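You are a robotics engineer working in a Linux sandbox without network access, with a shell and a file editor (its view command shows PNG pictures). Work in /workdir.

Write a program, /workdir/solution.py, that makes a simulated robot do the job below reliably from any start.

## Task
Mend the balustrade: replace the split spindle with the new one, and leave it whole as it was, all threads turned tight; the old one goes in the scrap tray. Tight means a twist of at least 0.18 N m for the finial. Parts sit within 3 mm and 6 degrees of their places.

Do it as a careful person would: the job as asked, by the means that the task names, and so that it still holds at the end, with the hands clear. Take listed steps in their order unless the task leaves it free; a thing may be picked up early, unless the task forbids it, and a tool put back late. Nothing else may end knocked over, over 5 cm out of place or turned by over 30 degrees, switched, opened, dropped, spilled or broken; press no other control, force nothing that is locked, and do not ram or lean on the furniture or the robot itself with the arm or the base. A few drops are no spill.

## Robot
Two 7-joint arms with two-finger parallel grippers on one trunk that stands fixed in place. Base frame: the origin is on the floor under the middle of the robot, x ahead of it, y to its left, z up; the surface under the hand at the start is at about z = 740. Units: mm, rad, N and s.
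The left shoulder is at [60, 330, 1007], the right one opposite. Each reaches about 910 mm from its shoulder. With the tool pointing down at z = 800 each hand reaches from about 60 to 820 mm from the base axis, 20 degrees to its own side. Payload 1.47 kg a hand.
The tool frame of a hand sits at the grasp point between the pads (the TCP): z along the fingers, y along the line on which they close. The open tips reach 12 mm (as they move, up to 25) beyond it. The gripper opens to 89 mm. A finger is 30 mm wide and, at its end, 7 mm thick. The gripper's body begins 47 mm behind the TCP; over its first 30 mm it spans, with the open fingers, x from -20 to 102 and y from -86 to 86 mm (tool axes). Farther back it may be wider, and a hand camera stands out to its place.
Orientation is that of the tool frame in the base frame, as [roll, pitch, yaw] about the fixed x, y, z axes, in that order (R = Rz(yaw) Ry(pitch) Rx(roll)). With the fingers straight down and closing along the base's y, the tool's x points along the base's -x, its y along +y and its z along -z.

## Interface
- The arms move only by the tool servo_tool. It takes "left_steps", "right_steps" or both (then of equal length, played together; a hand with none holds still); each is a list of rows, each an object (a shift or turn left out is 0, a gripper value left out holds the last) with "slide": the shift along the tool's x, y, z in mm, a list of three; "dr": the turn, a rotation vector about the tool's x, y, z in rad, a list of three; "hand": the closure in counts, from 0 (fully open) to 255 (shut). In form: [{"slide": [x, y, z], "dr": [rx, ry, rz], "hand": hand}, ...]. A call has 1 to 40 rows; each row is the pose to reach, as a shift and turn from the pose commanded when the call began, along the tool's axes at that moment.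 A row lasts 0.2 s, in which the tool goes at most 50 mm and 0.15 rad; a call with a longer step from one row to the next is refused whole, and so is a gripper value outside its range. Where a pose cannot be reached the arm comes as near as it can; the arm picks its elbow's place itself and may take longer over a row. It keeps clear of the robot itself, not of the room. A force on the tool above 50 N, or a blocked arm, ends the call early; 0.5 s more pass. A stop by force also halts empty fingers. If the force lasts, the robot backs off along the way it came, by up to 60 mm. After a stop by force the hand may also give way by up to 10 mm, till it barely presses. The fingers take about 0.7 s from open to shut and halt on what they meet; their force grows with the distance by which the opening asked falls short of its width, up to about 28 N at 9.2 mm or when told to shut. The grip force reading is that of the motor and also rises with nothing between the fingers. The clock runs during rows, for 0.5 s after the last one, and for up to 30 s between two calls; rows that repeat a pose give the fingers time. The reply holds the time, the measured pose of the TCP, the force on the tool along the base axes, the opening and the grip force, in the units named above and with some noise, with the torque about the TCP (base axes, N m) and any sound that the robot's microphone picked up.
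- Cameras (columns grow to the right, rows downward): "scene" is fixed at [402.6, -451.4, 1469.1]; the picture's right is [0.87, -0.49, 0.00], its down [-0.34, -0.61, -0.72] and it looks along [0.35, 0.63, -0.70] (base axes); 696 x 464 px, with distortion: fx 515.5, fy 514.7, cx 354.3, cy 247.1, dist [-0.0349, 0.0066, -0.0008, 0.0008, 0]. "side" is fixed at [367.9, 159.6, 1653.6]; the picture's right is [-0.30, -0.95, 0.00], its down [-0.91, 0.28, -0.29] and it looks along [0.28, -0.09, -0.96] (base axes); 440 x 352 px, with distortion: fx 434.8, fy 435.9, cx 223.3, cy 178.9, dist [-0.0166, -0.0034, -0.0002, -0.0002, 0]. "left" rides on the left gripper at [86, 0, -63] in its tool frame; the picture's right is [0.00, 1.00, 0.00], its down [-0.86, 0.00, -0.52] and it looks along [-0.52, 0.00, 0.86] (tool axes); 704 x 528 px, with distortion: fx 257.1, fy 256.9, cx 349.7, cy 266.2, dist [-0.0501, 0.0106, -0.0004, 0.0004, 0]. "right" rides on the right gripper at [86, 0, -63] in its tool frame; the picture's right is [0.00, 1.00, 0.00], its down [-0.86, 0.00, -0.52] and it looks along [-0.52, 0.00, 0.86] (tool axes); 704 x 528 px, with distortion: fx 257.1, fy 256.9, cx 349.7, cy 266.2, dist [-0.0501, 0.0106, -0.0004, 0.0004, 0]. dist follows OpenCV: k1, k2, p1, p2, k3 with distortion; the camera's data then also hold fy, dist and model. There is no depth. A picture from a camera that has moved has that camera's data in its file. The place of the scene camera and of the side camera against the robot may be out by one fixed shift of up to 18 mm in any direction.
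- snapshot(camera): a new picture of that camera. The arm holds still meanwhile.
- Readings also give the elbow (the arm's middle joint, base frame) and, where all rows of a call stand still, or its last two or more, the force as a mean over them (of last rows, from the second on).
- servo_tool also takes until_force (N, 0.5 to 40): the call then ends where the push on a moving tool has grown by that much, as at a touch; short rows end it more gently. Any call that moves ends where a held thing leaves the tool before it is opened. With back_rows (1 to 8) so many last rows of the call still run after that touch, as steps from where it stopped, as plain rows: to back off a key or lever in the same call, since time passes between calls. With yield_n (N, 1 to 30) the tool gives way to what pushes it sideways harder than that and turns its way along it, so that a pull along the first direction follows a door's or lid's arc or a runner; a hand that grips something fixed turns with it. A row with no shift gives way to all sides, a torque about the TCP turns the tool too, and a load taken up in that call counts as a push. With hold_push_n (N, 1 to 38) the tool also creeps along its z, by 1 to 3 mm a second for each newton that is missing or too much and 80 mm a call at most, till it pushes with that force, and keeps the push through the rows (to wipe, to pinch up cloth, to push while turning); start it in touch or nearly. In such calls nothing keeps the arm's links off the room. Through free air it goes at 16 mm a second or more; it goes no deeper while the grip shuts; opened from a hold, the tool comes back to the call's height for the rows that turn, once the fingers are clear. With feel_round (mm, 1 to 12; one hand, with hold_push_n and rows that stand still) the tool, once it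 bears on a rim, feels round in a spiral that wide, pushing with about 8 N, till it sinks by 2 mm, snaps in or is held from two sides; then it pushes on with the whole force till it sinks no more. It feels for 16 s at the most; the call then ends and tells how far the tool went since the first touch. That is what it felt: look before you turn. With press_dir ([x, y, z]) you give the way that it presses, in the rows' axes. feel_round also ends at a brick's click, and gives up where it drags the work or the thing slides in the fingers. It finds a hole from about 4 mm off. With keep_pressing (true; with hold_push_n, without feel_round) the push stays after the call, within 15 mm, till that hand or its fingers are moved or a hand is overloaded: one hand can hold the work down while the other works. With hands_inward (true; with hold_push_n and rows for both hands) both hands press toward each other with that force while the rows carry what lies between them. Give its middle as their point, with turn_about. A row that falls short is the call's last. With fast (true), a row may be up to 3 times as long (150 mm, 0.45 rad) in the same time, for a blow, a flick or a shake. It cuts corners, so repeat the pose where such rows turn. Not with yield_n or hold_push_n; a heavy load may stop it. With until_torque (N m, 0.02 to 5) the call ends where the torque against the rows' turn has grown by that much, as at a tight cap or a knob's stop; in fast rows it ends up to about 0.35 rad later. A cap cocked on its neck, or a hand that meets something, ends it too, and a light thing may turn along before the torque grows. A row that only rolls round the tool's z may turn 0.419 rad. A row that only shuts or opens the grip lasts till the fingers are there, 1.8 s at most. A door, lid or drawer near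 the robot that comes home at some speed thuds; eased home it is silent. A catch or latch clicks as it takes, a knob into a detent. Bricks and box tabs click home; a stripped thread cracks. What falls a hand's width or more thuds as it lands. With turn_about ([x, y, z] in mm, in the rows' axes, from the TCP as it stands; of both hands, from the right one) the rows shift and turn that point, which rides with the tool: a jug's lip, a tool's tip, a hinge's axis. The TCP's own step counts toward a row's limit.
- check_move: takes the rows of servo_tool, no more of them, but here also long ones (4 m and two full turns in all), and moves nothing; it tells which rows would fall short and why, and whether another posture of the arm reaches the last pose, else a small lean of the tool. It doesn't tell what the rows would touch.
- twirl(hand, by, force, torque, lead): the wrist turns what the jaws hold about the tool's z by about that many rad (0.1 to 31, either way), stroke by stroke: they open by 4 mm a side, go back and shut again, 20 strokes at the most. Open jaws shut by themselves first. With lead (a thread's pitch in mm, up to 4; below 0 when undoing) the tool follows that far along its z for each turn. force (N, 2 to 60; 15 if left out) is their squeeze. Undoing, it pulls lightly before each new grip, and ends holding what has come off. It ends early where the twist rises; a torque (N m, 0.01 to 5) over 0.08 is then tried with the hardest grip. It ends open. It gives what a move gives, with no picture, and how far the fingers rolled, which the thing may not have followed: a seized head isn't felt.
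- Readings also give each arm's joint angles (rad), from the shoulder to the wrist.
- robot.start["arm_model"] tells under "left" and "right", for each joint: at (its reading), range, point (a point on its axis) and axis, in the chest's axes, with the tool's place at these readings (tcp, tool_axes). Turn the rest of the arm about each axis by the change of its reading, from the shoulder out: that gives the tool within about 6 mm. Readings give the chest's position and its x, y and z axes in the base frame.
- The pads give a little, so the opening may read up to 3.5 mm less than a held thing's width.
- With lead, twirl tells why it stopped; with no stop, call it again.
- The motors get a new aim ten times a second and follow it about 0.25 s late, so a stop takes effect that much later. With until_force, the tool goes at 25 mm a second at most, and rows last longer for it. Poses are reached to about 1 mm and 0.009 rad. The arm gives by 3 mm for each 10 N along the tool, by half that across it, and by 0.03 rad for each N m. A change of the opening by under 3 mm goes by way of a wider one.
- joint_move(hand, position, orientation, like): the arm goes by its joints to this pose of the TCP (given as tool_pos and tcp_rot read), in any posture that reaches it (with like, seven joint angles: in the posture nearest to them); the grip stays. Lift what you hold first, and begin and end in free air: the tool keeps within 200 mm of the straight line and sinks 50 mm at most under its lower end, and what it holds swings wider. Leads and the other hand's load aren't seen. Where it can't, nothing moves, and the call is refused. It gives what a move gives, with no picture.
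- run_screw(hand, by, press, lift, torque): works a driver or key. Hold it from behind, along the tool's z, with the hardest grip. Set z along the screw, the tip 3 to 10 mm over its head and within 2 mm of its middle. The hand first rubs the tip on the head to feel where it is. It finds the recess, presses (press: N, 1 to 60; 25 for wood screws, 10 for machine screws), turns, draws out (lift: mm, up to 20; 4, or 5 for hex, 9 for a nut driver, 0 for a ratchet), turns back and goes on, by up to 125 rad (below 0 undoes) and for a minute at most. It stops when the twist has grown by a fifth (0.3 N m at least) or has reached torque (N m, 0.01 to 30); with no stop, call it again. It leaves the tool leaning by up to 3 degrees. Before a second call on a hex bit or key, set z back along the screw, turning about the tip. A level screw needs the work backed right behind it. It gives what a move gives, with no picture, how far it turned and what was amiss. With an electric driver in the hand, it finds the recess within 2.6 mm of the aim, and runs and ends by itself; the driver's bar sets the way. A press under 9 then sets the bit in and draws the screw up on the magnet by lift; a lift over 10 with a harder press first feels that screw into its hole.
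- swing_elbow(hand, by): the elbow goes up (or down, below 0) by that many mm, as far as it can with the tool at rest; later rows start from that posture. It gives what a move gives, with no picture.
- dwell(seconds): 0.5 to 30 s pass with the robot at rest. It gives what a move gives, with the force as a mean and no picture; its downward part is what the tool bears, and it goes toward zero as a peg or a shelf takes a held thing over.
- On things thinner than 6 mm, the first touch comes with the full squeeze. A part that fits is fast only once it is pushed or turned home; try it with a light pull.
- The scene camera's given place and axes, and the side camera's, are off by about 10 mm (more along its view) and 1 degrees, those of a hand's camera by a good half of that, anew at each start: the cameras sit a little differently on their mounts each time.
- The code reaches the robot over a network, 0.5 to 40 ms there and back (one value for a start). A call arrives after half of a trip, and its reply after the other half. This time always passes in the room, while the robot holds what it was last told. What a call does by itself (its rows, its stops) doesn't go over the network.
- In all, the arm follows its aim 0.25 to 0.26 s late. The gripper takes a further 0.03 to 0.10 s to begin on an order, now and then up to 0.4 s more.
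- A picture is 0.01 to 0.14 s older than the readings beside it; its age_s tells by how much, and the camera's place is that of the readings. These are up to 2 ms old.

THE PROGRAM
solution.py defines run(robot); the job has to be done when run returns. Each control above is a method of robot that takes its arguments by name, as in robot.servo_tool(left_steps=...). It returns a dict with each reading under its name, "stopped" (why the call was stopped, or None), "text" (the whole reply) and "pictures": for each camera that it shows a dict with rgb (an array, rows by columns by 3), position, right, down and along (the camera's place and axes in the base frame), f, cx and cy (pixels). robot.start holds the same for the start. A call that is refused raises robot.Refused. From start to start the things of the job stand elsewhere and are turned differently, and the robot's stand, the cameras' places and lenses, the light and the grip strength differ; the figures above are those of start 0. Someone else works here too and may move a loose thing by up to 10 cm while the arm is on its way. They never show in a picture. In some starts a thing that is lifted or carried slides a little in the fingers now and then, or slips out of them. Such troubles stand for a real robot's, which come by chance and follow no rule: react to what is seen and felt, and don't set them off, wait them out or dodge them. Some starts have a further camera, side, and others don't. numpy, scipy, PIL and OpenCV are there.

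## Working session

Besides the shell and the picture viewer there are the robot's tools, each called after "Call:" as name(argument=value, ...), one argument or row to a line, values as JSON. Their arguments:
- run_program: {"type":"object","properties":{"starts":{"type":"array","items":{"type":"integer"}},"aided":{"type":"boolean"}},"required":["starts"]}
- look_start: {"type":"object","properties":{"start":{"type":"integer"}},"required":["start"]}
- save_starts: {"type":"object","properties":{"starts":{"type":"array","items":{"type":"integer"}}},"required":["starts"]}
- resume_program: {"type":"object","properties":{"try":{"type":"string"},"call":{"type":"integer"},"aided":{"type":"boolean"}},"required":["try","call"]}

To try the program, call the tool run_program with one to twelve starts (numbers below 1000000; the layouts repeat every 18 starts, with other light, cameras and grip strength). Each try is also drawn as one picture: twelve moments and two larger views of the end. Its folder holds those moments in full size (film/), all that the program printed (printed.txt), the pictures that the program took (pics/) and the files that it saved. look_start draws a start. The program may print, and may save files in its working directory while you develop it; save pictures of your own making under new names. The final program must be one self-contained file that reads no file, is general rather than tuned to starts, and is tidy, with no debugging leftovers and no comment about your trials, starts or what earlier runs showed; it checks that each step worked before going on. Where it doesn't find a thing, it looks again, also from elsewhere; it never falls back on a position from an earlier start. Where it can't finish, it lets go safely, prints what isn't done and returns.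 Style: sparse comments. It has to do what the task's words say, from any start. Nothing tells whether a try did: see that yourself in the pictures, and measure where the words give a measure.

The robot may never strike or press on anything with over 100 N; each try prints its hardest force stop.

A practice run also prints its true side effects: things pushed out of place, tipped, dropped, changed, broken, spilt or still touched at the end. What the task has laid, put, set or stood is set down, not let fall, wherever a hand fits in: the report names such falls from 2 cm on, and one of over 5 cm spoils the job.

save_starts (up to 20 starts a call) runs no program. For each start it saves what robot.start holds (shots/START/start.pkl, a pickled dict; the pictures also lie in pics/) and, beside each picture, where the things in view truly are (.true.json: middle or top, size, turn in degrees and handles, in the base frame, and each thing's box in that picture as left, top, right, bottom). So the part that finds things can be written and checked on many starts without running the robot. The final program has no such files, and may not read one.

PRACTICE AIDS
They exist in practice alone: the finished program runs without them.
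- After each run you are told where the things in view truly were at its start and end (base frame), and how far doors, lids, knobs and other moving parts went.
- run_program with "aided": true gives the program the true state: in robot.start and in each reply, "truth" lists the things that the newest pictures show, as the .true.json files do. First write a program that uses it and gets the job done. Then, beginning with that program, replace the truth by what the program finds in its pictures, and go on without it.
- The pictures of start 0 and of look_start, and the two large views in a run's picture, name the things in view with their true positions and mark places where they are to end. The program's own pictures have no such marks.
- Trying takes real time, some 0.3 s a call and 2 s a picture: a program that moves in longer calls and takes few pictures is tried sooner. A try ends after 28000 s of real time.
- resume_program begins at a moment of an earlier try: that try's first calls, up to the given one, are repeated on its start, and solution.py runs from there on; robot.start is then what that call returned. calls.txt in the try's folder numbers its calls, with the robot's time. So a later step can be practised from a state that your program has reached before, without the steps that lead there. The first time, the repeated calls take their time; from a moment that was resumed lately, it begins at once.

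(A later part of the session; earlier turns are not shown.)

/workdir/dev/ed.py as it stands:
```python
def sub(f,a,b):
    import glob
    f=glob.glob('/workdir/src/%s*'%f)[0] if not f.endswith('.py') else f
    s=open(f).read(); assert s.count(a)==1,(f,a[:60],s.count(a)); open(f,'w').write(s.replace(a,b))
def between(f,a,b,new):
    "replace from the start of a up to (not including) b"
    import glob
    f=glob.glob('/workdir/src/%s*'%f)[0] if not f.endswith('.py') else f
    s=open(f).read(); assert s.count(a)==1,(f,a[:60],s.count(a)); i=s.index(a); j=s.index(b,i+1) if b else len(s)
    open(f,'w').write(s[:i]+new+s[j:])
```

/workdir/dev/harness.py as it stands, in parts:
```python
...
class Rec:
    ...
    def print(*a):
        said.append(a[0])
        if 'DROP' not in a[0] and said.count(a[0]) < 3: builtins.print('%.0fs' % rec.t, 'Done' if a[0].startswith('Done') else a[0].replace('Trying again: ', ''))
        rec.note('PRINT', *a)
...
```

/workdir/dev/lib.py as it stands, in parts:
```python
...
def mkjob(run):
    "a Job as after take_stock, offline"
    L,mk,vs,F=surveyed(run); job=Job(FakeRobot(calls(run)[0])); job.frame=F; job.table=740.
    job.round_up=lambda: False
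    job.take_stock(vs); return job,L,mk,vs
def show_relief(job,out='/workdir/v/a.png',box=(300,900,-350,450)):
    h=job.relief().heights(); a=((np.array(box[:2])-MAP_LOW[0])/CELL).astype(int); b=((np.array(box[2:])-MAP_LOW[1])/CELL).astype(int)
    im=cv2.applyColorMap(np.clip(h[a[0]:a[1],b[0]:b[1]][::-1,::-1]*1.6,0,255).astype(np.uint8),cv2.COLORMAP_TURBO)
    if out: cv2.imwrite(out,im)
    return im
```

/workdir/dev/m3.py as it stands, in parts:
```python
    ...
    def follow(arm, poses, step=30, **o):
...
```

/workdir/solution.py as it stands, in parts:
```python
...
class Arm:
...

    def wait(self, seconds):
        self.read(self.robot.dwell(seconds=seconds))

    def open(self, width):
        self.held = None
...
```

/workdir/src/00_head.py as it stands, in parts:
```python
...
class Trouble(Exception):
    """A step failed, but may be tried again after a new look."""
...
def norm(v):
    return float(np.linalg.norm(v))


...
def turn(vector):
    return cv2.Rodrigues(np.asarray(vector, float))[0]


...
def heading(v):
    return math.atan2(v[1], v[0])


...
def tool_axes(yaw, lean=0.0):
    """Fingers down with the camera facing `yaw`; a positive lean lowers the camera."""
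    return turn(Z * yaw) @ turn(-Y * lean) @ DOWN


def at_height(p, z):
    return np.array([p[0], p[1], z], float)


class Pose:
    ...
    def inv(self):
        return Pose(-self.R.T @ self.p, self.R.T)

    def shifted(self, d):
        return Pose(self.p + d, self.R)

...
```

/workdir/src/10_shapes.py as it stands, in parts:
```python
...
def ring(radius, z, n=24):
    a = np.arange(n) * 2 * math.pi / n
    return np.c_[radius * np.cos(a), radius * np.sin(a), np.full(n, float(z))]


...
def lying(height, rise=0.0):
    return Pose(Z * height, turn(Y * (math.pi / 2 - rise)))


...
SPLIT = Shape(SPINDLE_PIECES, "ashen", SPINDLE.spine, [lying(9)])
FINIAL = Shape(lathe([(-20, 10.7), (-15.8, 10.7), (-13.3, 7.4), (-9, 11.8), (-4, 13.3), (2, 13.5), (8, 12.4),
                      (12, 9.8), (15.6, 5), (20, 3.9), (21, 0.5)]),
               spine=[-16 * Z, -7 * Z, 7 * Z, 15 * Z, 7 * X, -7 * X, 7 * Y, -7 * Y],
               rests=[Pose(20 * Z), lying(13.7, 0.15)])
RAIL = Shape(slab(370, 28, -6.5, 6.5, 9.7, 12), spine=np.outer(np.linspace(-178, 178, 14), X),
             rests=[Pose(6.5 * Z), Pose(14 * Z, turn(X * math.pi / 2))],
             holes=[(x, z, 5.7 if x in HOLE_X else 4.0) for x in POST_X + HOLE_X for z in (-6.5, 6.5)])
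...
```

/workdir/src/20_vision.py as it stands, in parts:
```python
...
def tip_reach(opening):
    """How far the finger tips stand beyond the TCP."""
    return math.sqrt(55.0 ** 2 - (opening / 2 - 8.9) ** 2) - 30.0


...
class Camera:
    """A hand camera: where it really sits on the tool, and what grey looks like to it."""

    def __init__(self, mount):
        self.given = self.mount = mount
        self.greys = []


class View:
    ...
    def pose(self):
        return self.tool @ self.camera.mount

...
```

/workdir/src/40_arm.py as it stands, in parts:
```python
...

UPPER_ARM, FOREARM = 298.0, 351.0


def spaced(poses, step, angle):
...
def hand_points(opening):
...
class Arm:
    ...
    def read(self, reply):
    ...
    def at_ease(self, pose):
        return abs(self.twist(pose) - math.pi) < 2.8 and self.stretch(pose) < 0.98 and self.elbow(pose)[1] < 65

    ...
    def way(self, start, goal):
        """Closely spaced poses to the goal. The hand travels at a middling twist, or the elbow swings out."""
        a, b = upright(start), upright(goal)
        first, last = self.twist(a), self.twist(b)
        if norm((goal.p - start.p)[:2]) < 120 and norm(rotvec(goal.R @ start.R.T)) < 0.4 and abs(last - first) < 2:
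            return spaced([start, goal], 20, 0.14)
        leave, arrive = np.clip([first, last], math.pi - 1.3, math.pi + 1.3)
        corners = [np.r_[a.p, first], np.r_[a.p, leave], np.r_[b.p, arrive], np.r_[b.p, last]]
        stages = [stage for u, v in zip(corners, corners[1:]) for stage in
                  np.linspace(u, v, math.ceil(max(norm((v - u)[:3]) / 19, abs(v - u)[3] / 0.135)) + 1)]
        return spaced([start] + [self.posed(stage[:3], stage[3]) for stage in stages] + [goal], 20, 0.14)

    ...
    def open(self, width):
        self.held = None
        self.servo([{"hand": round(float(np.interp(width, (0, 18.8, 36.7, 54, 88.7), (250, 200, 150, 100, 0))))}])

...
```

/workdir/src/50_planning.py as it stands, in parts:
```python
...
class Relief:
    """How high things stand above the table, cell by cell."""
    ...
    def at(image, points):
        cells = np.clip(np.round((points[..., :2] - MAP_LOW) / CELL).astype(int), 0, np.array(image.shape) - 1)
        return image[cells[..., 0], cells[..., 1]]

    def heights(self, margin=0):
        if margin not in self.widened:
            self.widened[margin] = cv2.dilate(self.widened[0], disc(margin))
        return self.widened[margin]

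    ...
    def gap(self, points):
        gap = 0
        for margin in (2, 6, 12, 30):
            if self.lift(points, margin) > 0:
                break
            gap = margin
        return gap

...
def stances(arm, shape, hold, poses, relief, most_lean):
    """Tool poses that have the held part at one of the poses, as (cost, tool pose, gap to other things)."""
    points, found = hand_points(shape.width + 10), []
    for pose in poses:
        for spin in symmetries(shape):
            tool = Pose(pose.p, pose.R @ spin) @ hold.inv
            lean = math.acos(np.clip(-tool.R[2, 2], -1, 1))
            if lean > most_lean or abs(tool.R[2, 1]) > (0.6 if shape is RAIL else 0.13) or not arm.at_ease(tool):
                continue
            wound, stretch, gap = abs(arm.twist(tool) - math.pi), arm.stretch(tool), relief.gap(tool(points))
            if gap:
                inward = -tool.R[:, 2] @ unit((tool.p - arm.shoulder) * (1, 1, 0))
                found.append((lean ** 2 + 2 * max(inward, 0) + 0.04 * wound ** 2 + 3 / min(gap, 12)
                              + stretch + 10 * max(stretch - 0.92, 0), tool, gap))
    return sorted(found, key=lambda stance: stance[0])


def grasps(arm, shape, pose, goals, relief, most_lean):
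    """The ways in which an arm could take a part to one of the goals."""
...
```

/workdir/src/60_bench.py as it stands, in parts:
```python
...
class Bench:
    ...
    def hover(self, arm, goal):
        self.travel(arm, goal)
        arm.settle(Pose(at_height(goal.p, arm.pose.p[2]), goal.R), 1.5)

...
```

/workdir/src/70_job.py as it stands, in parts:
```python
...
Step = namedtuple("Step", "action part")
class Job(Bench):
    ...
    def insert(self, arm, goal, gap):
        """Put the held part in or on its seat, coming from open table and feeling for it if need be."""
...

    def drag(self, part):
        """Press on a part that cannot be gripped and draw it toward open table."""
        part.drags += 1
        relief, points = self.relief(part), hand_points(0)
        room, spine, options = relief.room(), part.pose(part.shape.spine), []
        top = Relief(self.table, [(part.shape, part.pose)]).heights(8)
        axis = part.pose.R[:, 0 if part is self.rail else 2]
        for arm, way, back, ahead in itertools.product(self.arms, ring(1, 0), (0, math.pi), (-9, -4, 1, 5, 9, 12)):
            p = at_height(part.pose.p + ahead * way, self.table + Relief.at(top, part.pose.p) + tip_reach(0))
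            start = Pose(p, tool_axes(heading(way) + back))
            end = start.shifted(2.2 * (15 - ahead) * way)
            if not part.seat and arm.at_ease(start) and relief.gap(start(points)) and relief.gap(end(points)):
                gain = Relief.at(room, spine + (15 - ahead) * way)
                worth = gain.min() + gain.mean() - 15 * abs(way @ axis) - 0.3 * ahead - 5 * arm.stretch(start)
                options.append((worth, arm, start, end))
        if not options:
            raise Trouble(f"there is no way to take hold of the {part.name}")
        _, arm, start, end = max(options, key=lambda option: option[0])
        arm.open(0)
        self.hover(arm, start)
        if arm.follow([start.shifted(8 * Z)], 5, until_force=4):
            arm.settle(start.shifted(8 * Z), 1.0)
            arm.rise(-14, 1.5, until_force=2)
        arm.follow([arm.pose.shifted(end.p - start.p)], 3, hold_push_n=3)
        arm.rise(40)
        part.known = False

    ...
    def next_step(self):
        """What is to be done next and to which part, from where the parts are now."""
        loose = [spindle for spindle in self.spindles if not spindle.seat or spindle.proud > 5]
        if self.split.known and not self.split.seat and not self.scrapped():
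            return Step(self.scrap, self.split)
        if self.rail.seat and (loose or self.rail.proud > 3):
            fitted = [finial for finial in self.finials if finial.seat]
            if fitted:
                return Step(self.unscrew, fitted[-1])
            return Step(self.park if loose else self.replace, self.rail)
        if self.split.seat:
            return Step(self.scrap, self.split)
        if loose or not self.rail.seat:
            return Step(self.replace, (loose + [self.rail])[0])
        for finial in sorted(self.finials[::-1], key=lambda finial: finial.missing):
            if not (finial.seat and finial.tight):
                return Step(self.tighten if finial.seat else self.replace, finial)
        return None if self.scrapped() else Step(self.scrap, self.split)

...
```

```bash
cd /workdir; cat dev/ed.py | head -20; cat > /tmp/e.py <<'EOF'
import sys; sys.path.insert(0, 'dev')
from ed import *
sub('50', '''                found.append((lean ** 2 + 2 * max(inward, 0) + 0.04 * wound ** 2 + 3 / min(gap, 12)
                              + stretch + 10 * max(stretch - 0.92, 0), tool, gap))''',
'''                swung = max(wound - TRAVEL_TWIST, 0) if shape is RAIL else 0
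                found.append((lean ** 2 + 2 * max(inward, 0) + 0.04 * wound ** 2 + 3 * swung + 3 / min(gap, 12)
                              + stretch + 10 * max(stretch - 0.92, 0), tool, gap))''')
sub('40', 'UPPER_ARM, FOREARM = 298.0, 351.0\n', 'UPPER_ARM, FOREARM = 298.0, 351.0\nTRAVEL_TWIST = 1.3\n')
sub('40', 'math.pi - 1.3, math.pi + 1.3', 'math.pi - TRAVEL_TWIST, math.pi + TRAVEL_TWIST')
between('70', '    def drag(self, part):', '        arm.open(0)\n        self.hover(arm, start)', '''    def drags(self, part):
        """Ways to roll or slide a part toward open table, as (arm, start, end), the best first."""
        relief, points = self.relief(part), hand_points(0)
        room, spine, options = relief.room(), part.pose(part.shape.spine), []
        top = self.table + Relief.at(Relief(self.table, [(part.shape, part.pose)]).heights(8), part.pose.p)
        axis = at_height(part.pose.R[:, 0 if part is self.rail else 2], 0)
        for way, ahead, slide in itertools.product(ring(1, 0), (-9, -4, 1, 5, 9, 12), (0, -40, 40, -80, 80)):
            gain = Relief.at(room, spine + (15 - ahead) * way + slide * axis)
            worth = gain.min() + gain.mean() - 15 * abs(way @ axis) - 0.3 * ahead - abs(slide) / 8
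            options.append((worth, way, ahead, 2.2 * (15 - ahead) * way + slide * axis))
        arms = sorted(self.arms, key=lambda arm: norm(part.pose.p - arm.shoulder))
        for _, way, ahead, stroke in sorted(options, key=lambda option: -option[0]):
            for arm, back in itertools.product(arms, (0, math.pi)):
                start = Pose(at_height(part.pose.p + ahead * way, top + tip_reach(0)), tool_axes(heading(way) + back))
                if arm.at_ease(start) and all(relief.gap(start(points) + k / 4 * stroke) for k in range(5)):
                    yield arm, start, stroke

    def drag(self, part):
        """Press on a part that cannot be gripped and draw it out."""
        part.drags += 1
        arm, start, stroke = next(self.drags(part), (None,) * 3)
        if part.seat or not arm:
            raise Trouble(f"there is no way to take hold of the {part.name}")
''')
sub('70', 'arm.follow([arm.pose.shifted(end.p - start.p)], 3, hold_push_n=3)', 'arm.follow([arm.pose.shifted(stroke)], 4, hold_push_n=3)')
sub('70', 'as (arm, start, end), the best first', 'as (arm, start, stroke), the best first')
sub('70', '''        if self.split.seat:
            return Step(self.scrap, self.split)
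''', '''        if loose and np.abs(self.frame.inv(self.rail.pose(RAIL.spine))[:, 1]).min() < 40:
            return Step(self.park, self.rail)
        if self.split.seat:
            return Step(self.scrap, self.split)
''')
sub('20', '''    """A hand camera: where it really sits on the tool, and what grey looks like to it."""
''', '''    """Where a hand camera is said to sit on the tool, and where it really does."""
''')
sub('20', '        self.greys = []\n', '')
EOF
python3 /tmp/e.py; sed -n '/def drags/,/def scrap/p' src/70_job.py; sed -n '/def mkjob/,/^def /p' dev/lib.py; grep -n "^def \|^class " dev/lib.py
```

```text
def sub(f,a,b):
    import glob
    f=glob.glob('/workdir/src/%s*'%f)[0] if not f.endswith('.py') else f
    s=open(f).read(); assert s.count(a)==1,(f,a[:60],s.count(a)); open(f,'w').write(s.replace(a,b))
def between(f,a,b,new):
    "replace from the start of a up to (not including) b"
    import glob
    f=glob.glob('/workdir/src/%s*'%f)[0] if not f.endswith('.py') else f
    s=open(f).read(); assert s.count(a)==1,(f,a[:60],s.count(a)); i=s.index(a); j=s.index(b,i+1) if b else len(s)
    open(f,'w').write(s[:i]+new+s[j:])
    def drags(self, part):
        """Ways to roll or slide a part toward open table, as (arm, start, stroke), the best first."""
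        relief, points = self.relief(part), hand_points(0)
        room, spine, options = relief.room(), part.pose(part.shape.spine), []
        top = self.table + Relief.at(Relief(self.table, [(part.shape, part.pose)]).heights(8), part.pose.p)
        axis = at_height(part.pose.R[:, 0 if part is self.rail else 2], 0)
        for way, ahead, slide in itertools.product(ring(1, 0), (-9, -4, 1, 5, 9, 12), (0, -40, 40, -80, 80)):
            gain = Relief.at(room, spine + (15 - ahead) * way + slide * axis)
            worth = gain.min() + gain.mean() - 15 * abs(way @ axis) - 0.3 * ahead - abs(slide) / 8
            options.append((worth, way, ahead, 2.2 * (15 - ahead) * way + slide * axis))
        arms = sorted(self.arms, key=lambda arm: norm(part.pose.p - arm.shoulder))
        for _, way, ahead, stroke in sorted(options, key=lambda option: -option[0]):
            for arm, back in itertools.product(arms, (0, math.pi)):
                start = Pose(at_height(part.pose.p + ahead * way, top + tip_reach(0)), tool_axes(heading(way) + back))
                if arm.at_ease(start) and all(relief.gap(start(points) + k / 4 * stroke) for k in range(5)):
                    yield arm, start, stroke

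    def drag(self, part):
        """Press on a part that cannot be gripped and draw it out."""
        part.drags += 1
        arm, start, stroke = next(self.drags(part), (None,) * 3)
        if part.seat or not arm:
            raise Trouble(f"there is no way to take hold of the {part.name}")
        arm.open(0)
        self.hover(arm, start)
        if arm.follow([start.shifted(8 * Z)], 5, until_force=4):
            arm.settle(start.shifted(8 * Z), 1.0)
            arm.rise(-14, 1.5, until_force=2)
        arm.follow([arm.pose.shifted(stroke)], 4, hold_push_n=3)
        arm.rise(40)
        part.known = False

    def scrap(self, part):
def mkjob(run):
    "a Job as after take_stock, offline"
    L,mk,vs,F=surveyed(run); job=Job(FakeRobot(calls(run)[0])); job.frame=F; job.table=740.
    job.round_up=lambda: False
    job.take_stock(vs); return job,L,mk,vs
def show_relief(job,out='/workdir/v/a.png',box=(300,900,-350,450)):
6:def given(l):
9:def mkviews(L):
16:def draw(v,items,sc=1,reach=None):
25:def frame_of(run): return Pose((*CS.get(int(run.split('start')[1])%18,(610,90)),740),turn(Z*math.pi/2))
26:def surveyed(run,n=10):
30:def true_pose(t):
37:def loglines(run): return open(f'/workdir/runs/{run}/log.txt').read().split('\n')
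38:def after(run,L,pat,nth=0):
42:def truths(ls):
48:class FakeRobot:
51:def mkjob(run):
56:def show_relief(job,out='/workdir/v/a.png',box=(300,900,-350,450)):
```

```bash
cd /workdir; sed -i 's/def drags(self, part)/def pulls(self, part)/; s/next(self.drags(part)/next(self.pulls(part)/' src/70_job.py; cat dev/m3.py; cat > /tmp/t.py <<'EOF'
import sys,time; sys.path.insert(0,'dev')
from lib import *
np.set_printoptions(precision=2,suppress=True)
job,L,mk,vs=mkjob('021_start83')
print(job.tray.pose.p)
job.rail.pose=Pose((320,89,746.5),job.frame.R)
job.finials[0].pose=Pose((449,-110,760)); job.finials[1].pose=Pose((480,230,760))
job.split.pose=Pose((567.4,42.7,740),turn(Z*math.radians(80)))@lying(9)
for k in range(3):
    t=time.time(); arm,start,stroke=next(job.pulls(job.split)); print(arm.side,start.p,heading(start.R[:,0]),stroke,time.time()-t)
    ax=job.split.pose.R[:,2]; job.split.pose=job.split.pose.shifted((stroke@ax)*ax+0.45*(stroke-(stroke@ax)*ax))
    g=[x for a in job.arms for x in grasps(a,SPLIT,job.split.pose,[job.tray.pose@lying(24)],job.relief(job.split),1.0)]
    print(job.split.pose.p,len(g))
EOF
python3 /tmp/t.py
```

```text
def meddle(rec, wrap_):
    rng = np.random.default_rng(int(abs(rec.start['left_tool_pos'][0] * 1000 + rec.start['right_tool_pos'][1] * 10)) + SEED)
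    real, st, count = Arm.follow, dict(part=None, at=None, n=0), {}
    def follow(arm, poses, step=30, **o):
        part = arm.held
        if part is not st['part']:
            ok = part and st['n'] < MOST and count.get(id(part), 0) < 2 and rng.random() < CHANCE[part.name.split()[-1]]
            st.update(part=part, at=rng.uniform(*RANGE) if ok else None)
        if part and st['at']:
            path = [arm.pose] + spaced([arm.pose] + list(poses), min(step, 4), 0.145)
            off = np.array([abs((p @ arm.hold).p[0] - part.seats[0].p[0]) for p in path]) > st['at']
            if off.any() and not off.all():
                k = int(np.flatnonzero(off != off[0])[0]); st['at'] = None
                if not real(arm, path[k:0:-4][::-1], step, **o): return False
                st['n'] += 1; count[id(part)] = count.get(id(part), 0) + 1; rec.note('DROP', part.name, fmt(arm.pose @ arm.hold))
                arm.open(arm.opening + 14)
                raise Lost('DROP ' + part.name)
        return real(arm, poses, step, **o)
    Arm.follow = follow
SEED, CHANCE, MOST, RANGE = 0, dict(finial=0.25, rail=0.75, spindle=0.3), 4, (2, 60)
[479.36  49.39 740.  ]
left [570.51  54.29 782.08] -1.8325957145940461 [1.71 6.38 0.  ] 0.3159608840942383
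[568.8   49.13 749.  ] 0
left [568.8   53.13 782.08] -1.570796326794897 [ 6.95 -2.41  0.  ] 0.4459493160247803
[571.81  47.42 749.  ] 0
left [573.11  52.25 782.08] -1.8325957145940461 [ -1.25 -18.14   0.  ] 0.14865970611572266
[569.52  29.46 749.  ] 0
```

```bash
cd /workdir; cat > /tmp/t.py <<'EOF'
import sys,time; sys.path.insert(0,'dev')
from lib import *
np.set_printoptions(precision=1,suppress=True)
job,L,mk,vs=mkjob('021_start83')
job.rail.pose=Pose((320,89,746.5),job.frame.R)
job.finials[0].pose=Pose((449,-110,760)); job.finials[1].pose=Pose((480,230,760))
job.split.pose=Pose((567.4,42.7,740),turn(Z*math.radians(80)))@lying(9)
room=job.relief(job.split).room(); sp=job.split.pose(SPLIT.spine); ax=job.split.pose.R[:,2]
print(Relief.at(room,sp))
for s in (-120,-80,-40,40,80,120): print(s,Relief.at(room,sp+s*ax))
for k,(arm,start,stroke) in enumerate(job.pulls(job.split)):
    if norm(stroke)>30 and k<200 and arm.side=='right': print(k,arm.side,start.p,round(math.degrees(heading(start.R[:,0]))),stroke)
show_relief(job)
EOF
python3 /tmp/t.py | head -40
```

```text
[21.2 14.   8.8 11.6 18.  16.  14. ]
-120 [40.  39.6 30.  23.2 17.6 14.  12. ]
-80 [19.2 14.  12.8 10.4 12.8 20.4 28. ]
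-40 [12.8 18.4 27.6 24.  18.4 12.8  8. ]
40 [15.6 18.  16.  14.  12.  10.   8. ]
80 [12. 10.  8.  6.  4.  2.  0.]
120 [6. 4. 2. 0. 0. 0. 0.]
```

View /workdir/v/a.png

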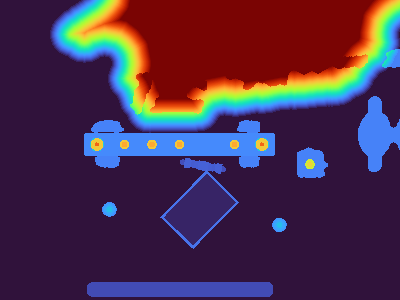

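```bash
cd /workdir; cat > /tmp/e.py <<'EOF'
import sys; sys.path.insert(0, 'dev')
from ed import *
between('70', '            options.append((worth, way, ahead,', '                if arm.at_ease(start) and all', '''            p = at_height(part.pose.p + ahead * way + 30 * np.sign(slide) * axis, top + tip_reach(0))
            options.append((worth, p, heading(way), 2.2 * (15 - ahead) * way + slide * axis))
        arms = sorted(self.arms, key=lambda arm: norm(part.pose.p - arm.shoulder))
        for _, p, yaw, stroke in sorted(options, key=lambda option: -option[0]):
            for arm, back in itertools.product(arms, (0, math.pi)):
                start = Pose(p, tool_axes(yaw + back))
''')
sub('70', "        for way, ahead, slide in itertools.product(ring(1, 0), (-9, -4, 1, 5, 9, 12), (0, -40, 40, -80, 80)):\n",
"        slides = (0,) if part.shape is FINIAL else (0, -40, 40, -80, 80)\n        for way, ahead, slide in itertools.product(ring(1, 0), (-9, -4, 1, 5, 9, 12), slides):\n")
EOF
python3 /tmp/e.py; cat > /tmp/t.py <<'EOF'
import sys,time; sys.path.insert(0,'dev')
from lib import *
np.set_printoptions(precision=2,suppress=True)
job,L,mk,vs=mkjob('021_start83')
job.rail.pose=Pose((320,89,746.5),job.frame.R)
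job.finials[0].pose=Pose((449,-110,760)); job.finials[1].pose=Pose((480,230,760))
job.split.pose=Pose((567.4,42.7,740),turn(Z*math.radians(80)))@lying(9)
for k in range(3):
    t=time.time(); arm,start,stroke=next(job.pulls(job.split)); print(arm.side,start.p,heading(start.R[:,0]),stroke,time.time()-t)
    ax=job.split.pose.R[:,2]; job.split.pose=job.split.pose.shifted((stroke@ax)*ax+0.45*(stroke-(stroke@ax)*ax))
    g=[x for a in job.arms for x in grasps(a,SPLIT,job.split.pose,[job.tray.pose@lying(24)],job.relief(job.split),1.0)]
    print(job.split.pose.p,len(g))
EOF
python3 /tmp/t.py
```

```text
left [561.22  12.9  782.08] -2.879793265790644 [-43.64 -86.76   0.  ] 0.09534788131713867
[538.88 -46.72 749.  ] 6
right [537.53 -77.3  782.08] 2.879793265790644 [-54.27 -67.97   0.  ] 0.08417010307312012
[ 507.16 -118.67  749.  ] 72
left [ 509.75 -143.71  782.08] -2.617993877991495 [ -59.62 -105.18    0.  ] 0.09394574165344238
[ 469.45 -227.71  749.  ] 109
```

```bash
cd /workdir; cat > /tmp/e.py <<'EOF'
import sys; sys.path.insert(0, 'dev')
from ed import *
between('70', '            gain = Relief.at(room, spine + (15 - ahead)', '            p = at_height(part.pose.p + ahead * way', '''            shift = (15 - ahead) * way + slide * axis
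            rooms = np.array([Relief.at(room, spine + k / 5 * shift) for k in range(1, 6)])
            worth = (rooms[-1].min() + rooms[-1].mean() + 8 * min(rooms.min(), part.shape.width / 2)
                     - 15 * abs(way @ axis) - 0.3 * ahead - abs(slide) / 8)
''')
EOF
python3 /tmp/e.py; python3 /tmp/t.py; cat src/*.py > /tmp/s.py; awk 'length>120{print FILENAME": "FNR": "length}' /tmp/s.py; cat > /tmp/unused.py <<'EOF'
import ast,re,collections
s=open('/tmp/s.py').read(); t=ast.parse(s)
names=set()
for n in ast.walk(t):
    if isinstance(n,(ast.FunctionDef,ast.ClassDef)): names.add(n.name)
    if isinstance(n,ast.Attribute) and isinstance(n.ctx,ast.Store): names.add(n.attr)
    if isinstance(n,ast.alias): names.add(n.asname or n.name)
for n in t.body:
    if isinstance(n,ast.Assign):
        for m in ast.walk(n.targets[0]):
            if isinstance(m,ast.Name): names.add(m.id)
loads=collections.Counter()
for n in ast.walk(t):
    if isinstance(n,ast.Name) and isinstance(n.ctx,ast.Load): loads[n.id]+=1
    if isinstance(n,ast.Attribute) and isinstance(n.ctx,ast.Load): loads[n.attr]+=1
print('unused',[n for n in names if not loads[n]])
for f in ast.walk(t):
    if isinstance(f,ast.FunctionDef):
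        st={n.id for n in ast.walk(f) if isinstance(n,ast.Name) and isinstance(n.ctx,ast.Store)}|{a.arg for a in f.args.args}
        ld={n.id for n in ast.walk(f) if isinstance(n,ast.Name) and isinstance(n.ctx,ast.Load)}
        if st-ld-{'_','self'}: print(f.name,st-ld-{'_','self'})
import builtins
allst={n.id for n in ast.walk(t) if isinstance(n,ast.Name) and isinstance(n.ctx,ast.Store)}|{n.arg for n in ast.walk(t) if isinstance(n,ast.arg)}|names|set(dir(builtins))
print('undefined',{n.id for n in ast.walk(t) if isinstance(n,ast.Name)}-allst)
EOF
python3 /tmp/unused.py; cp /tmp/unused.py dev/unused.py
```

```text
left [554.4    8.66 782.08] -2.617993877991495 [-25.32 -85.38   0.  ] 0.19743657112121582
[547.55 -43.65 749.  ] 0
right [551.04 -75.52 782.08] 2.879793265790644 [-64.89 -65.12   0.  ] 0.12246203422546387
[ 511.15 -113.79  749.  ] 78
left [ 513.74 -138.84  782.08] -2.617993877991495 [ -59.62 -105.18    0.  ] 0.1260843276977539
[ 473.44 -222.84  749.  ] 109
unused ['__init__', 'run', '__matmul__', 'wait', '__call__']
undefined {'reason', 'trouble'}
```

```bash
cd /workdir; cat > /tmp/e.py <<'EOF'
import sys; sys.path.insert(0, 'dev')
from ed import *
sub('40', '''    def wait(self, seconds):
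        self.read(self.robot.dwell(seconds=seconds))

''', '')
EOF
python3 /tmp/e.py; cat src/*.py > solution.py; python3 -c "import solution"; wc -l solution.py; cp solution.py dev/keep/run022_clean.py
```

```text
1621 solution.py
```

Call:
run_program(
  starts=[100,101,102,103,104,105,106,107,108,109,110,111],
  aided=false,
)

```text
start 100: the program ran to its end; ended at 764 s after 448 calls; force stops 0; side effects: none; picture: runs/022_start100/film.png
truly, at the start (base frame, mm): spindle middle [660.0, 250.0, 805.0], turned -90.0 degrees; spindle middle [660.0, 195.0, 805.0], turned -90.0 degrees; spindle middle [660.0, 140.0, 805.0], turned -90.0 degrees; spindle middle [620.0, -122.0, 793.0], turned -90.0 degrees; spindle middle [660.0, 30.0, 805.0], turned -90.0 degrees; top rail middle [660.0, 140.0, 848.0], turned -90.0 degrees; finial middle [660.0, 305.0, 875.0], turned -90.0 degrees; finial middle [660.0, -25.0, 875.0], turned -90.0 degrees; split spindle middle [660.0, 85.0, 805.0], turned -90.0 degrees; scrap tray top [749.0, -119.0, 744.0], turned -86.0 degrees
truly, at the end (base frame, mm): spindle middle [660.0, 250.0, 805.0], turned -90.0 degrees; spindle middle [660.0, 195.0, 805.0], turned -90.0 degrees; spindle middle [660.0, 140.0, 805.0], turned -90.0 degrees; spindle middle [660.0, 86.0, 805.0], turned -90.0 degrees; spindle middle [660.0, 30.0, 805.0], turned -90.0 degrees; top rail middle [660.0, 140.0, 848.0], turned -90.0 degrees; finial middle [660.0, 305.0, 875.0], turned -104.0 degrees; finial middle [660.0, -25.0, 875.0], turned 158.0 degrees; split spindle middle [745.0, -117.0, 753.0], turned 121.0 degrees; scrap tray top [749.0, -119.0, 744.0], turned -86.0 degrees; copper cup pull middle [680.0, -240.0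, 752.0], turned 0.0 degrees; copper cup pull middle [680.0, -315.0, 752.0], turned 0.0 degrees
Done: the balustrade is whole, both finials are tight and the split spindle is in the tray.

start 101: the program ran to its end; ended at 714 s after 406 calls; force stops 0; side effects: none; picture: runs/022_start101/film.png
truly, at the start (base frame, mm): spindle middle [610.0, 200.0, 805.0], turned -90.0 degrees; spindle middle [610.0, 145.0, 805.0], turned -90.0 degrees; spindle middle [610.0, 90.0, 805.0], turned -90.0 degrees; spindle middle [570.0, -172.0, 793.0], turned -90.0 degrees; spindle middle [610.0, -20.0, 805.0], turned -90.0 degrees; top rail middle [610.0, 90.0, 848.0], turned -90.0 degrees; finial middle [610.0, 255.0, 875.0], turned -90.0 degrees; finial middle [610.0, -75.0, 875.0], turned -90.0 degrees; split spindle middle [610.0, 35.0, 805.0], turned -90.0 degrees; scrap tray top [479.0, 50.0, 744.0], turned -135.0 degrees; scrap tray middle [479.0, 50.0, 751.0], turned -135.0 degrees; copper cup pull middle [630.0, -290.0, 752.0], turned 0.0 degrees; leaflet middle [767.0, -28.0, 873.0], turned -86.0 degrees; copper cup pull middle [630.0, -365.0, 752.0], turned 0.0 degrees
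truly, at the end (base frame, mm): spindle middle [610.0, 200.0, 805.0], turned -90.0 degrees; spindle middle [610.0, 145.0, 805.0], turned -90.0 degrees; spindle middle [610.0, 90.0, 805.0], turned -90.0 degrees; spindle middle [610.0, 35.0, 805.0], turned -60.0 degrees; spindle middle [610.0, -20.0, 805.0], turned -90.0 degrees; top rail middle [610.0, 89.0, 848.0], turned -90.0 degrees; finial middle [610.0, 255.0, 875.0], turned -95.0 degrees; finial middle [610.0, -75.0, 875.0], turned -86.0 degrees; split spindle middle [479.0, 48.0, 753.0], turned -163.0 degrees; scrap tray top [479.0, 50.0, 744.0], turned -135.0 degrees; scrap tray middle [479.0, 50.0, 751.0], turned -135.0 degrees; copper cup pull middle [630.0, -290.0, 752.0], turned 0.0 degrees; copper cup pull middle [630.0, -365.0, 752.0], turned 0.0 degrees
Done: the balustrade is whole, both finials are tight and the split spindle is in the tray.

start 102: the program ran to its end; ended at 857 s after 444 calls; force stops 0; side effects: none; picture: runs/022_start102/film.png
truly, at the start (base frame, mm): spindle middle [610.0, 200.0, 805.0], turned -90.0 degrees; spindle middle [610.0, 145.0, 805.0], turned -90.0 degrees; spindle middle [610.0, 90.0, 805.0], turned -90.0 degrees; spindle middle [570.0, -172.0, 793.0], turned -90.0 degrees; spindle middle [610.0, -20.0, 805.0], turned -90.0 degrees; top rail middle [610.0, 90.0, 848.0], turned -90.0 degrees; finial middle [610.0, 255.0, 875.0], turned -90.0 degrees; finial middle [610.0, -75.0, 875.0], turned -90.0 degrees; split spindle middle [610.0, 35.0, 805.0], turned -90.0 degrees; scrap tray top [763.0, -85.0, 744.0], turned -91.0 degrees; copper cup pull middle [630.0, -290.0, 752.0], turned 0.0 degrees; copper cup pull middle [630.0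, -365.0, 752.0], turned 0.0 degrees; scrap tray middle [763.0, -85.0, 751.0], turned -91.0 degrees
truly, at the end (base frame, mm): spindle middle [610.0, 200.0, 805.0], turned -90.0 degrees; spindle middle [610.0, 147.0, 805.0], turned -79.0 degrees; spindle middle [610.0, 90.0, 805.0], turned -90.0 degrees; spindle middle [570.0, -172.0, 793.0], turned -90.0 degrees; spindle middle [656.0, -24.0, 764.0], turned 139.0 degrees; top rail middle [391.0, 9.0, 746.0], turned -90.0 degrees; finial middle [479.0, 210.0, 760.0], turned -72.0 degrees; finial middle [471.0, -51.0, 760.0], turned -63.0 degrees; split spindle middle [761.0, -84.0, 753.0], turned 118.0 degrees; scrap tray top [763.0, -85.0, 744.0], turned -91.0 degrees; copper cup pull middle [630.0, -290.0, 752.0], turned 0.0 degrees; copper cup pull middle [630.0, -365.0, 752.0], turned 0.0 degrees
Trying again: the rail left the fingers.
Trying again: the split spindle left the fingers.
Trying again: there is no way to take hold of the spindle.
Trying again: there is no way to take hold of the spindle.
Trying again: there is no way to take hold of the spindle.
Trying again: there is no way to take hold of the spindle.
Trying again: there is no way to take hold of the spindle.
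Trying again: there is no way to take hold of the spindle.
Trying again: there is no way to take hold of the spindle.
Trying again: there is no way to take hold of the spindle.
Trying again: there is no way to take hold of the spindle.
Trying again: there is no way to take hold of the spindle.
Stopped: the spindle could not be handled. Not done: five sound spindles in place; rail on; both finials on and tightened.

start 103: the program ran to its end; ended at 769 s after 438 calls; force stops 0; side effects: none; picture: runs/022_start103/film.png
truly, at the start (base frame, mm): spindle middle [610.0, 200.0, 805.0], turned -90.0 degrees; spindle middle [610.0, 145.0, 805.0], turned -90.0 degrees; spindle middle [610.0, 90.0, 805.0], turned -90.0 degrees; spindle middle [570.0, -172.0, 793.0], turned -90.0 degrees; spindle middle [610.0, -20.0, 805.0], turned -90.0 degrees; top rail middle [610.0, 90.0, 848.0], turned -90.0 degrees; finial middle [610.0, 255.0, 875.0], turned -90.0 degrees; finial middle [610.0, -75.0, 875.0], turned -90.0 degrees; split spindle middle [610.0, 35.0, 805.0], turned -90.0 degrees; scrap tray top [758.0, -107.0, 744.0], turned -100.0 degrees; copper cup pull middle [630.0, -290.0, 752.0], turned 0.0 degrees; copper cup pull middle [630.0, -365.0, 752.0], turned 0.0 degrees
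truly, at the end (base frame, mm): spindle middle [610.0, 200.0, 805.0], turned -90.0 degrees; spindle middle [610.0, 145.0, 805.0], turned -90.0 degrees; spindle middle [610.0, 90.0, 805.0], turned -90.0 degrees; spindle middle [610.0, 36.0, 805.0], turned -90.0 degrees; spindle middle [610.0, -20.0, 805.0], turned -90.0 degrees; top rail middle [610.0, 90.0, 848.0], turned -90.0 degrees; finial middle [610.0, 255.0, 875.0], turned -94.0 degrees; finial middle [610.0, -75.0, 875.0], turned -88.0 degrees; split spindle middle [754.0, -105.0, 753.0], turned 109.0 degrees; scrap tray top [758.0, -107.0, 744.0], turned -100.0 degrees; copper cup pull middle [630.0, -290.0, 752.0], turned 0.0 degrees; copper cup pull middle [630.0, -365.0, 752.0], turned 0.0 degrees
Done: the balustrade is whole, both finials are tight and the split spindle is in the tray.

start 104: the program ran to its end; ended at 703 s after 422 calls; force stops 0; side effects: none; picture: runs/022_start104/film.png
truly, at the start (base frame, mm): spindle middle [610.0, 200.0, 805.0], turned -90.0 degrees; spindle middle [610.0, 145.0, 805.0], turned -90.0 degrees; spindle middle [610.0, 90.0, 805.0], turned -90.0 degrees; spindle middle [570.0, -172.0, 793.0], turned -90.0 degrees; spindle middle [610.0, -20.0, 805.0], turned -90.0 degrees; top rail middle [610.0, 90.0, 848.0], turned -90.0 degrees; finial middle [610.0, 255.0, 875.0], turned -90.0 degrees; finial middle [610.0, -75.0, 875.0], turned -90.0 degrees; split spindle middle [610.0, 35.0, 805.0], turned -90.0 degrees; scrap tray top [407.0, 58.0, 744.0], turned 14.0 degrees; scrap tray middle [407.0, 58.0, 751.0], turned 14.0 degrees
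truly, at the end (base frame, mm): spindle middle [610.0, 200.0, 805.0], turned -90.0 degrees; spindle middle [610.0, 145.0, 805.0], turned -90.0 degrees; spindle middle [610.0, 90.0, 805.0], turned -90.0 degrees; spindle middle [610.0, 35.0, 805.0], turned -90.0 degrees; spindle middle [610.0, -20.0, 805.0], turned -90.0 degrees; top rail middle [610.0, 90.0, 848.0], turned -90.0 degrees; finial middle [610.0, 255.0, 875.0], turned -98.0 degrees; finial middle [610.0, -75.0, 875.0], turned -88.0 degrees; split spindle middle [413.0, 59.0, 753.0], turned -150.0 degrees; scrap tray top [407.0, 58.0, 744.0], turned 14.0 degrees; scrap tray middle [407.0, 58.0, 751.0], turned 14.0 degrees; copper cup pull middle [630.0, -290.0, 752.0], turned 0.0 degrees; copper cup pull middle [630.0, -365.0, 752.0], turned 0.0 degrees; leaflet middle [793.0, 227.0, 873.0], turned -104.0 degrees
Done: the balustrade is whole, both finials are tight and the split spindle is in the tray.

start 105: the program ran to its end; ended at 707 s after 418 calls; force stops 0; side effects: none; picture: runs/022_start105/film.png
truly, at the start (base frame, mm): spindle middle [610.0, 200.0, 805.0], turned -90.0 degrees; spindle middle [610.0, 145.0, 805.0], turned -90.0 degrees; spindle middle [610.0, 90.0, 805.0], turned -90.0 degrees; spindle middle [570.0, -172.0, 793.0], turned -90.0 degrees; spindle middle [610.0, -20.0, 805.0], turned -90.0 degrees; top rail middle [610.0, 90.0, 848.0], turned -90.0 degrees; finial middle [610.0, 255.0, 875.0], turned -90.0 degrees; finial middle [610.0, -75.0, 875.0], turned -90.0 degrees; split spindle middle [610.0, 35.0, 805.0], turned -90.0 degrees; scrap tray top [686.0, -148.0, 744.0], turned -59.0 degrees
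truly, at the end (base frame, mm): spindle middle [610.0, 200.0, 805.0], turned -90.0 degrees; spindle middle [610.0, 145.0, 805.0], turned -90.0 degrees; spindle middle [610.0, 90.0, 805.0], turned -90.0 degrees; spindle middle [610.0, 35.0, 805.0], turned -90.0 degrees; spindle middle [610.0, -20.0, 805.0], turned -90.0 degrees; top rail middle [609.0, 89.0, 848.0], turned -90.0 degrees; finial middle [610.0, 255.0, 875.0], turned -96.0 degrees; finial middle [610.0, -75.0, 875.0], turned -83.0 degrees; split spindle middle [685.0, -150.0, 753.0], turned 136.0 degrees; scrap tray top [686.0, -148.0, 744.0], turned -59.0 degrees; copper cup pull middle [630.0, -290.0, 752.0], turned 0.0 degrees; copper cup pull middle [630.0, -365.0, 752.0], turned 0.0 degrees; scrap tray middle [686.0, -148.0, 751.0], turned -59.0 degrees
Done: the balustrade is whole, both finials are tight and the split spindle is in the tray.

start 106: the program ran to its end; ended at 747 s after 445 calls; force stops 0; side effects: none; picture: runs/022_start106/film.png
truly, at the start (base frame, mm): spindle middle [610.0, 200.0, 805.0], turned -90.0 degrees; spindle middle [610.0, 145.0, 805.0], turned -90.0 degrees; spindle middle [610.0, 90.0, 805.0], turned -90.0 degrees; spindle middle [570.0, -172.0, 793.0], turned -90.0 degrees; spindle middle [610.0, -20.0, 805.0], turned -90.0 degrees; top rail middle [610.0, 90.0, 848.0], turned -90.0 degrees; finial middle [610.0, 255.0, 875.0], turned -90.0 degrees; finial middle [610.0, -75.0, 875.0], turned -90.0 degrees; split spindle middle [610.0, 35.0, 805.0], turned -90.0 degrees; scrap tray top [677.0, -153.0, 744.0], turned -75.0 degrees; scrap tray middle [677.0, -153.0, 751.0], turned -75.0 degrees; copper cup pull middle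 [630.0, -290.0, 752.0], turned 0.0 degrees; copper cup pull middle [630.0, -365.0, 752.0], turned 0.0 degrees
truly, at the end (base frame, mm): spindle middle [610.0, 200.0, 805.0], turned -90.0 degrees; spindle middle [610.0, 145.0, 805.0], turned -90.0 degrees; spindle middle [610.0, 90.0, 805.0], turned -90.0 degrees; spindle middle [610.0, 35.0, 805.0], turned -90.0 degrees; spindle middle [610.0, -20.0, 805.0], turned -90.0 degrees; top rail middle [610.0, 89.0, 848.0], turned -90.0 degrees; finial middle [610.0, 255.0, 875.0], turned -97.0 degrees; finial middle [610.0, -75.0, 875.0], turned -88.0 degrees; split spindle middle [678.0, -158.0, 753.0], turned 134.0 degrees; scrap tray top [677.0, -153.0, 744.0], turned -75.0 degrees; copper cup pull middle [630.0, -290.0, 752.0], turned 0.0 degrees; copper cup pull middle [630.0, -365.0, 752.0], turned 0.0 degrees; scrap tray middle [677.0, -153.0, 751.0], turned -75.0 degrees
Done: the balustrade is whole, both finials are tight and the split spindle is in the tray.

start 107: the program ran to its end; ended at 691 s after 403 calls; force stops 0; side effects: none; picture: runs/022_start107/film.png
truly, at the start (base frame, mm): spindle middle [610.0, 250.0, 805.0], turned -90.0 degrees; spindle middle [610.0, 195.0, 805.0], turned -90.0 degrees; spindle middle [610.0, 140.0, 805.0], turned -90.0 degrees; spindle middle [570.0, -122.0, 793.0], turned -90.0 degrees; spindle middle [610.0, 30.0, 805.0], turned -90.0 degrees; top rail middle [610.0, 140.0, 848.0], turned -90.0 degrees; finial middle [610.0, 305.0, 875.0], turned -90.0 degrees; finial middle [610.0, -25.0, 875.0], turned -90.0 degrees; split spindle middle [610.0, 85.0, 805.0], turned -90.0 degrees; scrap tray top [801.0, -107.0, 744.0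], turned -77.0 degrees
truly, at the end (base frame, mm): spindle middle [610.0, 250.0, 805.0], turned -90.0 degrees; spindle middle [610.0, 195.0, 805.0], turned -90.0 degrees; spindle middle [610.0, 140.0, 805.0], turned -90.0 degrees; spindle middle [610.0, 86.0, 805.0], turned -90.0 degrees; spindle middle [610.0, 30.0, 805.0], turned -90.0 degrees; top rail middle [610.0, 140.0, 848.0], turned -90.0 degrees; finial middle [610.0, 305.0, 875.0], turned -104.0 degrees; finial middle [610.0, -25.0, 875.0], turned -76.0 degrees; split spindle middle [797.0, -100.0, 753.0], turned 116.0 degrees; scrap tray top [801.0, -107.0, 744.0], turned -77.0 degrees; copper cup pull middle [630.0, -240.0, 752.0], turned 0.0 degrees; copper cup pull middle [630.0, -315.0, 752.0], turned 0.0 degrees
Done: the balustrade is whole, both finials are tight and the split spindle is in the tray.

start 108: the program ran to its end; ended at 750 s after 432 calls; force stops 0; side effects: none; picture: runs/022_start108/film.png
truly, at the start (base frame, mm): spindle middle [610.0, 200.0, 805.0], turned -90.0 degrees; spindle middle [610.0, 145.0, 805.0], turned -90.0 degrees; spindle middle [610.0, 90.0, 805.0], turned -90.0 degrees; spindle middle [570.0, -172.0, 793.0], turned -90.0 degrees; spindle middle [610.0, -20.0, 805.0], turned -90.0 degrees; top rail middle [610.0, 90.0, 848.0], turned -90.0 degrees; finial middle [610.0, 255.0, 875.0], turned -90.0 degrees; finial middle [610.0, -75.0, 875.0], turned -90.0 degrees; split spindle middle [610.0, 35.0, 805.0], turned -90.0 degrees; scrap tray top [698.0, 80.0, 744.0], turned 4.0 degrees; copper cup pull middle [630.0, -290.0, 752.0], turned 0.0 degrees; copper cup pull middle [630.0, -365.0, 752.0], turned 0.0 degrees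; scrap tray middle [698.0, 80.0, 751.0], turned 4.0 degrees
truly, at the end (base frame, mm): spindle middle [610.0, 200.0, 805.0], turned -90.0 degrees; spindle middle [610.0, 145.0, 805.0], turned -90.0 degrees; spindle middle [610.0, 90.0, 805.0], turned -90.0 degrees; spindle middle [610.0, 35.0, 805.0], turned -90.0 degrees; spindle middle [610.0, -20.0, 805.0], turned -90.0 degrees; top rail middle [610.0, 89.0, 848.0], turned -90.0 degrees; finial middle [610.0, 255.0, 875.0], turned -91.0 degrees; finial middle [610.0, -75.0, 875.0], turned -92.0 degrees; split spindle middle [693.0, 78.0, 753.0], turned 169.0 degrees; scrap tray top [698.0, 80.0, 744.0], turned 4.0 degrees; copper cup pull middle [630.0, -290.0, 752.0], turned 0.0 degrees; copper cup pull middle [630.0, -365.0, 752.0], turned 0.0 degrees
Trying again: the finial left the fingers.
Done: the balustrade is whole, both finials are tight and the split spindle is in the tray.

start 109: the program ran to its end; ended at 735 s after 438 calls; force stops 0; side effects: none; picture: runs/022_start109/film.png
truly, at the start (base frame, mm): spindle middle [660.0, 200.0, 805.0], turned -90.0 degrees; spindle middle [660.0, 145.0, 805.0], turned -90.0 degrees; spindle middle [660.0, 90.0, 805.0], turned -90.0 degrees; spindle middle [620.0, -172.0, 793.0], turned -90.0 degrees; spindle middle [660.0, -20.0, 805.0], turned -90.0 degrees; top rail middle [660.0, 90.0, 848.0], turned -90.0 degrees; finial middle [660.0, 255.0, 875.0], turned -90.0 degrees; finial middle [660.0, -75.0, 875.0], turned -90.0 degrees; split spindle middle [660.0, 35.0, 805.0], turned -90.0 degrees; scrap tray top [828.0, -165.0, 744.0], turned -153.0 degrees
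truly, at the end (base frame, mm): spindle middle [660.0, 200.0, 805.0], turned -90.0 degrees; spindle middle [660.0, 145.0, 805.0], turned -90.0 degrees; spindle middle [660.0, 90.0, 805.0], turned -90.0 degrees; spindle middle [660.0, 35.0, 805.0], turned -90.0 degrees; spindle middle [660.0, -20.0, 805.0], turned -90.0 degrees; top rail middle [659.0, 90.0, 848.0], turned -90.0 degrees; finial middle [660.0, 255.0, 875.0], turned -100.0 degrees; finial middle [660.0, -75.0, 875.0], turned -86.0 degrees; split spindle middle [830.0, -159.0, 753.0], turned 53.0 degrees; scrap tray top [828.0, -165.0, 744.0], turned -153.0 degrees; copper cup pull middle [680.0, -290.0, 752.0], turned 0.0 degrees; copper cup pull middle [680.0, -365.0, 752.0], turned 0.0 degrees
Done: the balustrade is whole, both finials are tight and the split spindle is in the tray.

start 110: the program ran to its end; ended at 729 s after 416 calls; force stops 0; side effects: none; picture: runs/022_start110/film.png
truly, at the start (base frame, mm): spindle middle [610.0, 200.0, 805.0], turned -90.0 degrees; spindle middle [610.0, 145.0, 805.0], turned -90.0 degrees; spindle middle [610.0, 90.0, 805.0], turned -90.0 degrees; spindle middle [570.0, -172.0, 793.0], turned -90.0 degrees; spindle middle [610.0, -20.0, 805.0], turned -90.0 degrees; top rail middle [610.0, 90.0, 848.0], turned -90.0 degrees; finial middle [610.0, 255.0, 875.0], turned -90.0 degrees; finial middle [610.0, -75.0, 875.0], turned -90.0 degrees; split spindle middle [610.0, 35.0, 805.0], turned -90.0 degrees; scrap tray top [734.0, -170.0, 744.0], turned 86.0 degrees
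truly, at the end (base frame, mm): spindle middle [610.0, 200.0, 805.0], turned -90.0 degrees; spindle middle [610.0, 145.0, 805.0], turned -90.0 degrees; spindle middle [610.0, 90.0, 805.0], turned -90.0 degrees; spindle middle [610.0, 35.0, 805.0], turned -90.0 degrees; spindle middle [610.0, -20.0, 805.0], turned -90.0 degrees; top rail middle [610.0, 90.0, 848.0], turned -90.0 degrees; finial middle [610.0, 255.0, 875.0], turned -97.0 degrees; finial middle [610.0, -75.0, 875.0], turned -86.0 degrees; split spindle middle [732.0, -171.0, 753.0], turned 115.0 degrees; scrap tray top [734.0, -170.0, 744.0], turned 86.0 degrees; copper cup pull middle [630.0, -290.0, 752.0], turned 0.0 degrees; copper cup pull middle [630.0, -365.0, 752.0], turned 0.0 degrees
Done: the balustrade is whole, both finials are tight and the split spindle is in the tray.

start 111: the program ran to its end; ended at 777 s after 458 calls; force stops 0; side effects: none; picture: runs/022_start111/film.png
truly, at the start (base frame, mm): spindle middle [660.0, 300.0, 805.0], turned -90.0 degrees; spindle middle [660.0, 245.0, 805.0], turned -90.0 degrees; spindle middle [660.0, 190.0, 805.0], turned -90.0 degrees; spindle middle [620.0, -72.0, 793.0], turned -90.0 degrees; spindle middle [660.0, 80.0, 805.0], turned -90.0 degrees; top rail middle [660.0, 190.0, 848.0], turned -90.0 degrees; finial middle [660.0, 355.0, 875.0], turned -90.0 degrees; finial middle [660.0, 25.0, 875.0], turned -90.0 degrees; split spindle middle [660.0, 135.0, 805.0], turned -90.0 degrees; scrap tray top [790.0, -70.0, 744.0], turned -30.0 degrees
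truly, at the end (base frame, mm): spindle middle [660.0, 300.0, 805.0], turned -90.0 degrees; spindle middle [660.0, 245.0, 805.0], turned -90.0 degrees; spindle middle [660.0, 190.0, 805.0], turned -90.0 degrees; spindle middle [660.0, 135.0, 805.0], turned -90.0 degrees; spindle middle [660.0, 80.0, 805.0], turned -90.0 degrees; top rail middle [660.0, 189.0, 848.0], turned -90.0 degrees; finial middle [660.0, 355.0, 875.0], turned -94.0 degrees; finial middle [660.0, 25.0, 875.0], turned -95.0 degrees; split spindle middle [785.0, -69.0, 753.0], turned 122.0 degrees; scrap tray top [790.0, -70.0, 744.0], turned -30.0 degrees; copper cup pull middle [680.0, -265.0, 752.0], turned 0.0 degrees; copper cup pull middle [680.0, -190.0, 752.0], turned 0.0 degrees
Done: the balustrade is whole, both finials are tight and the split spindle is in the tray.
```

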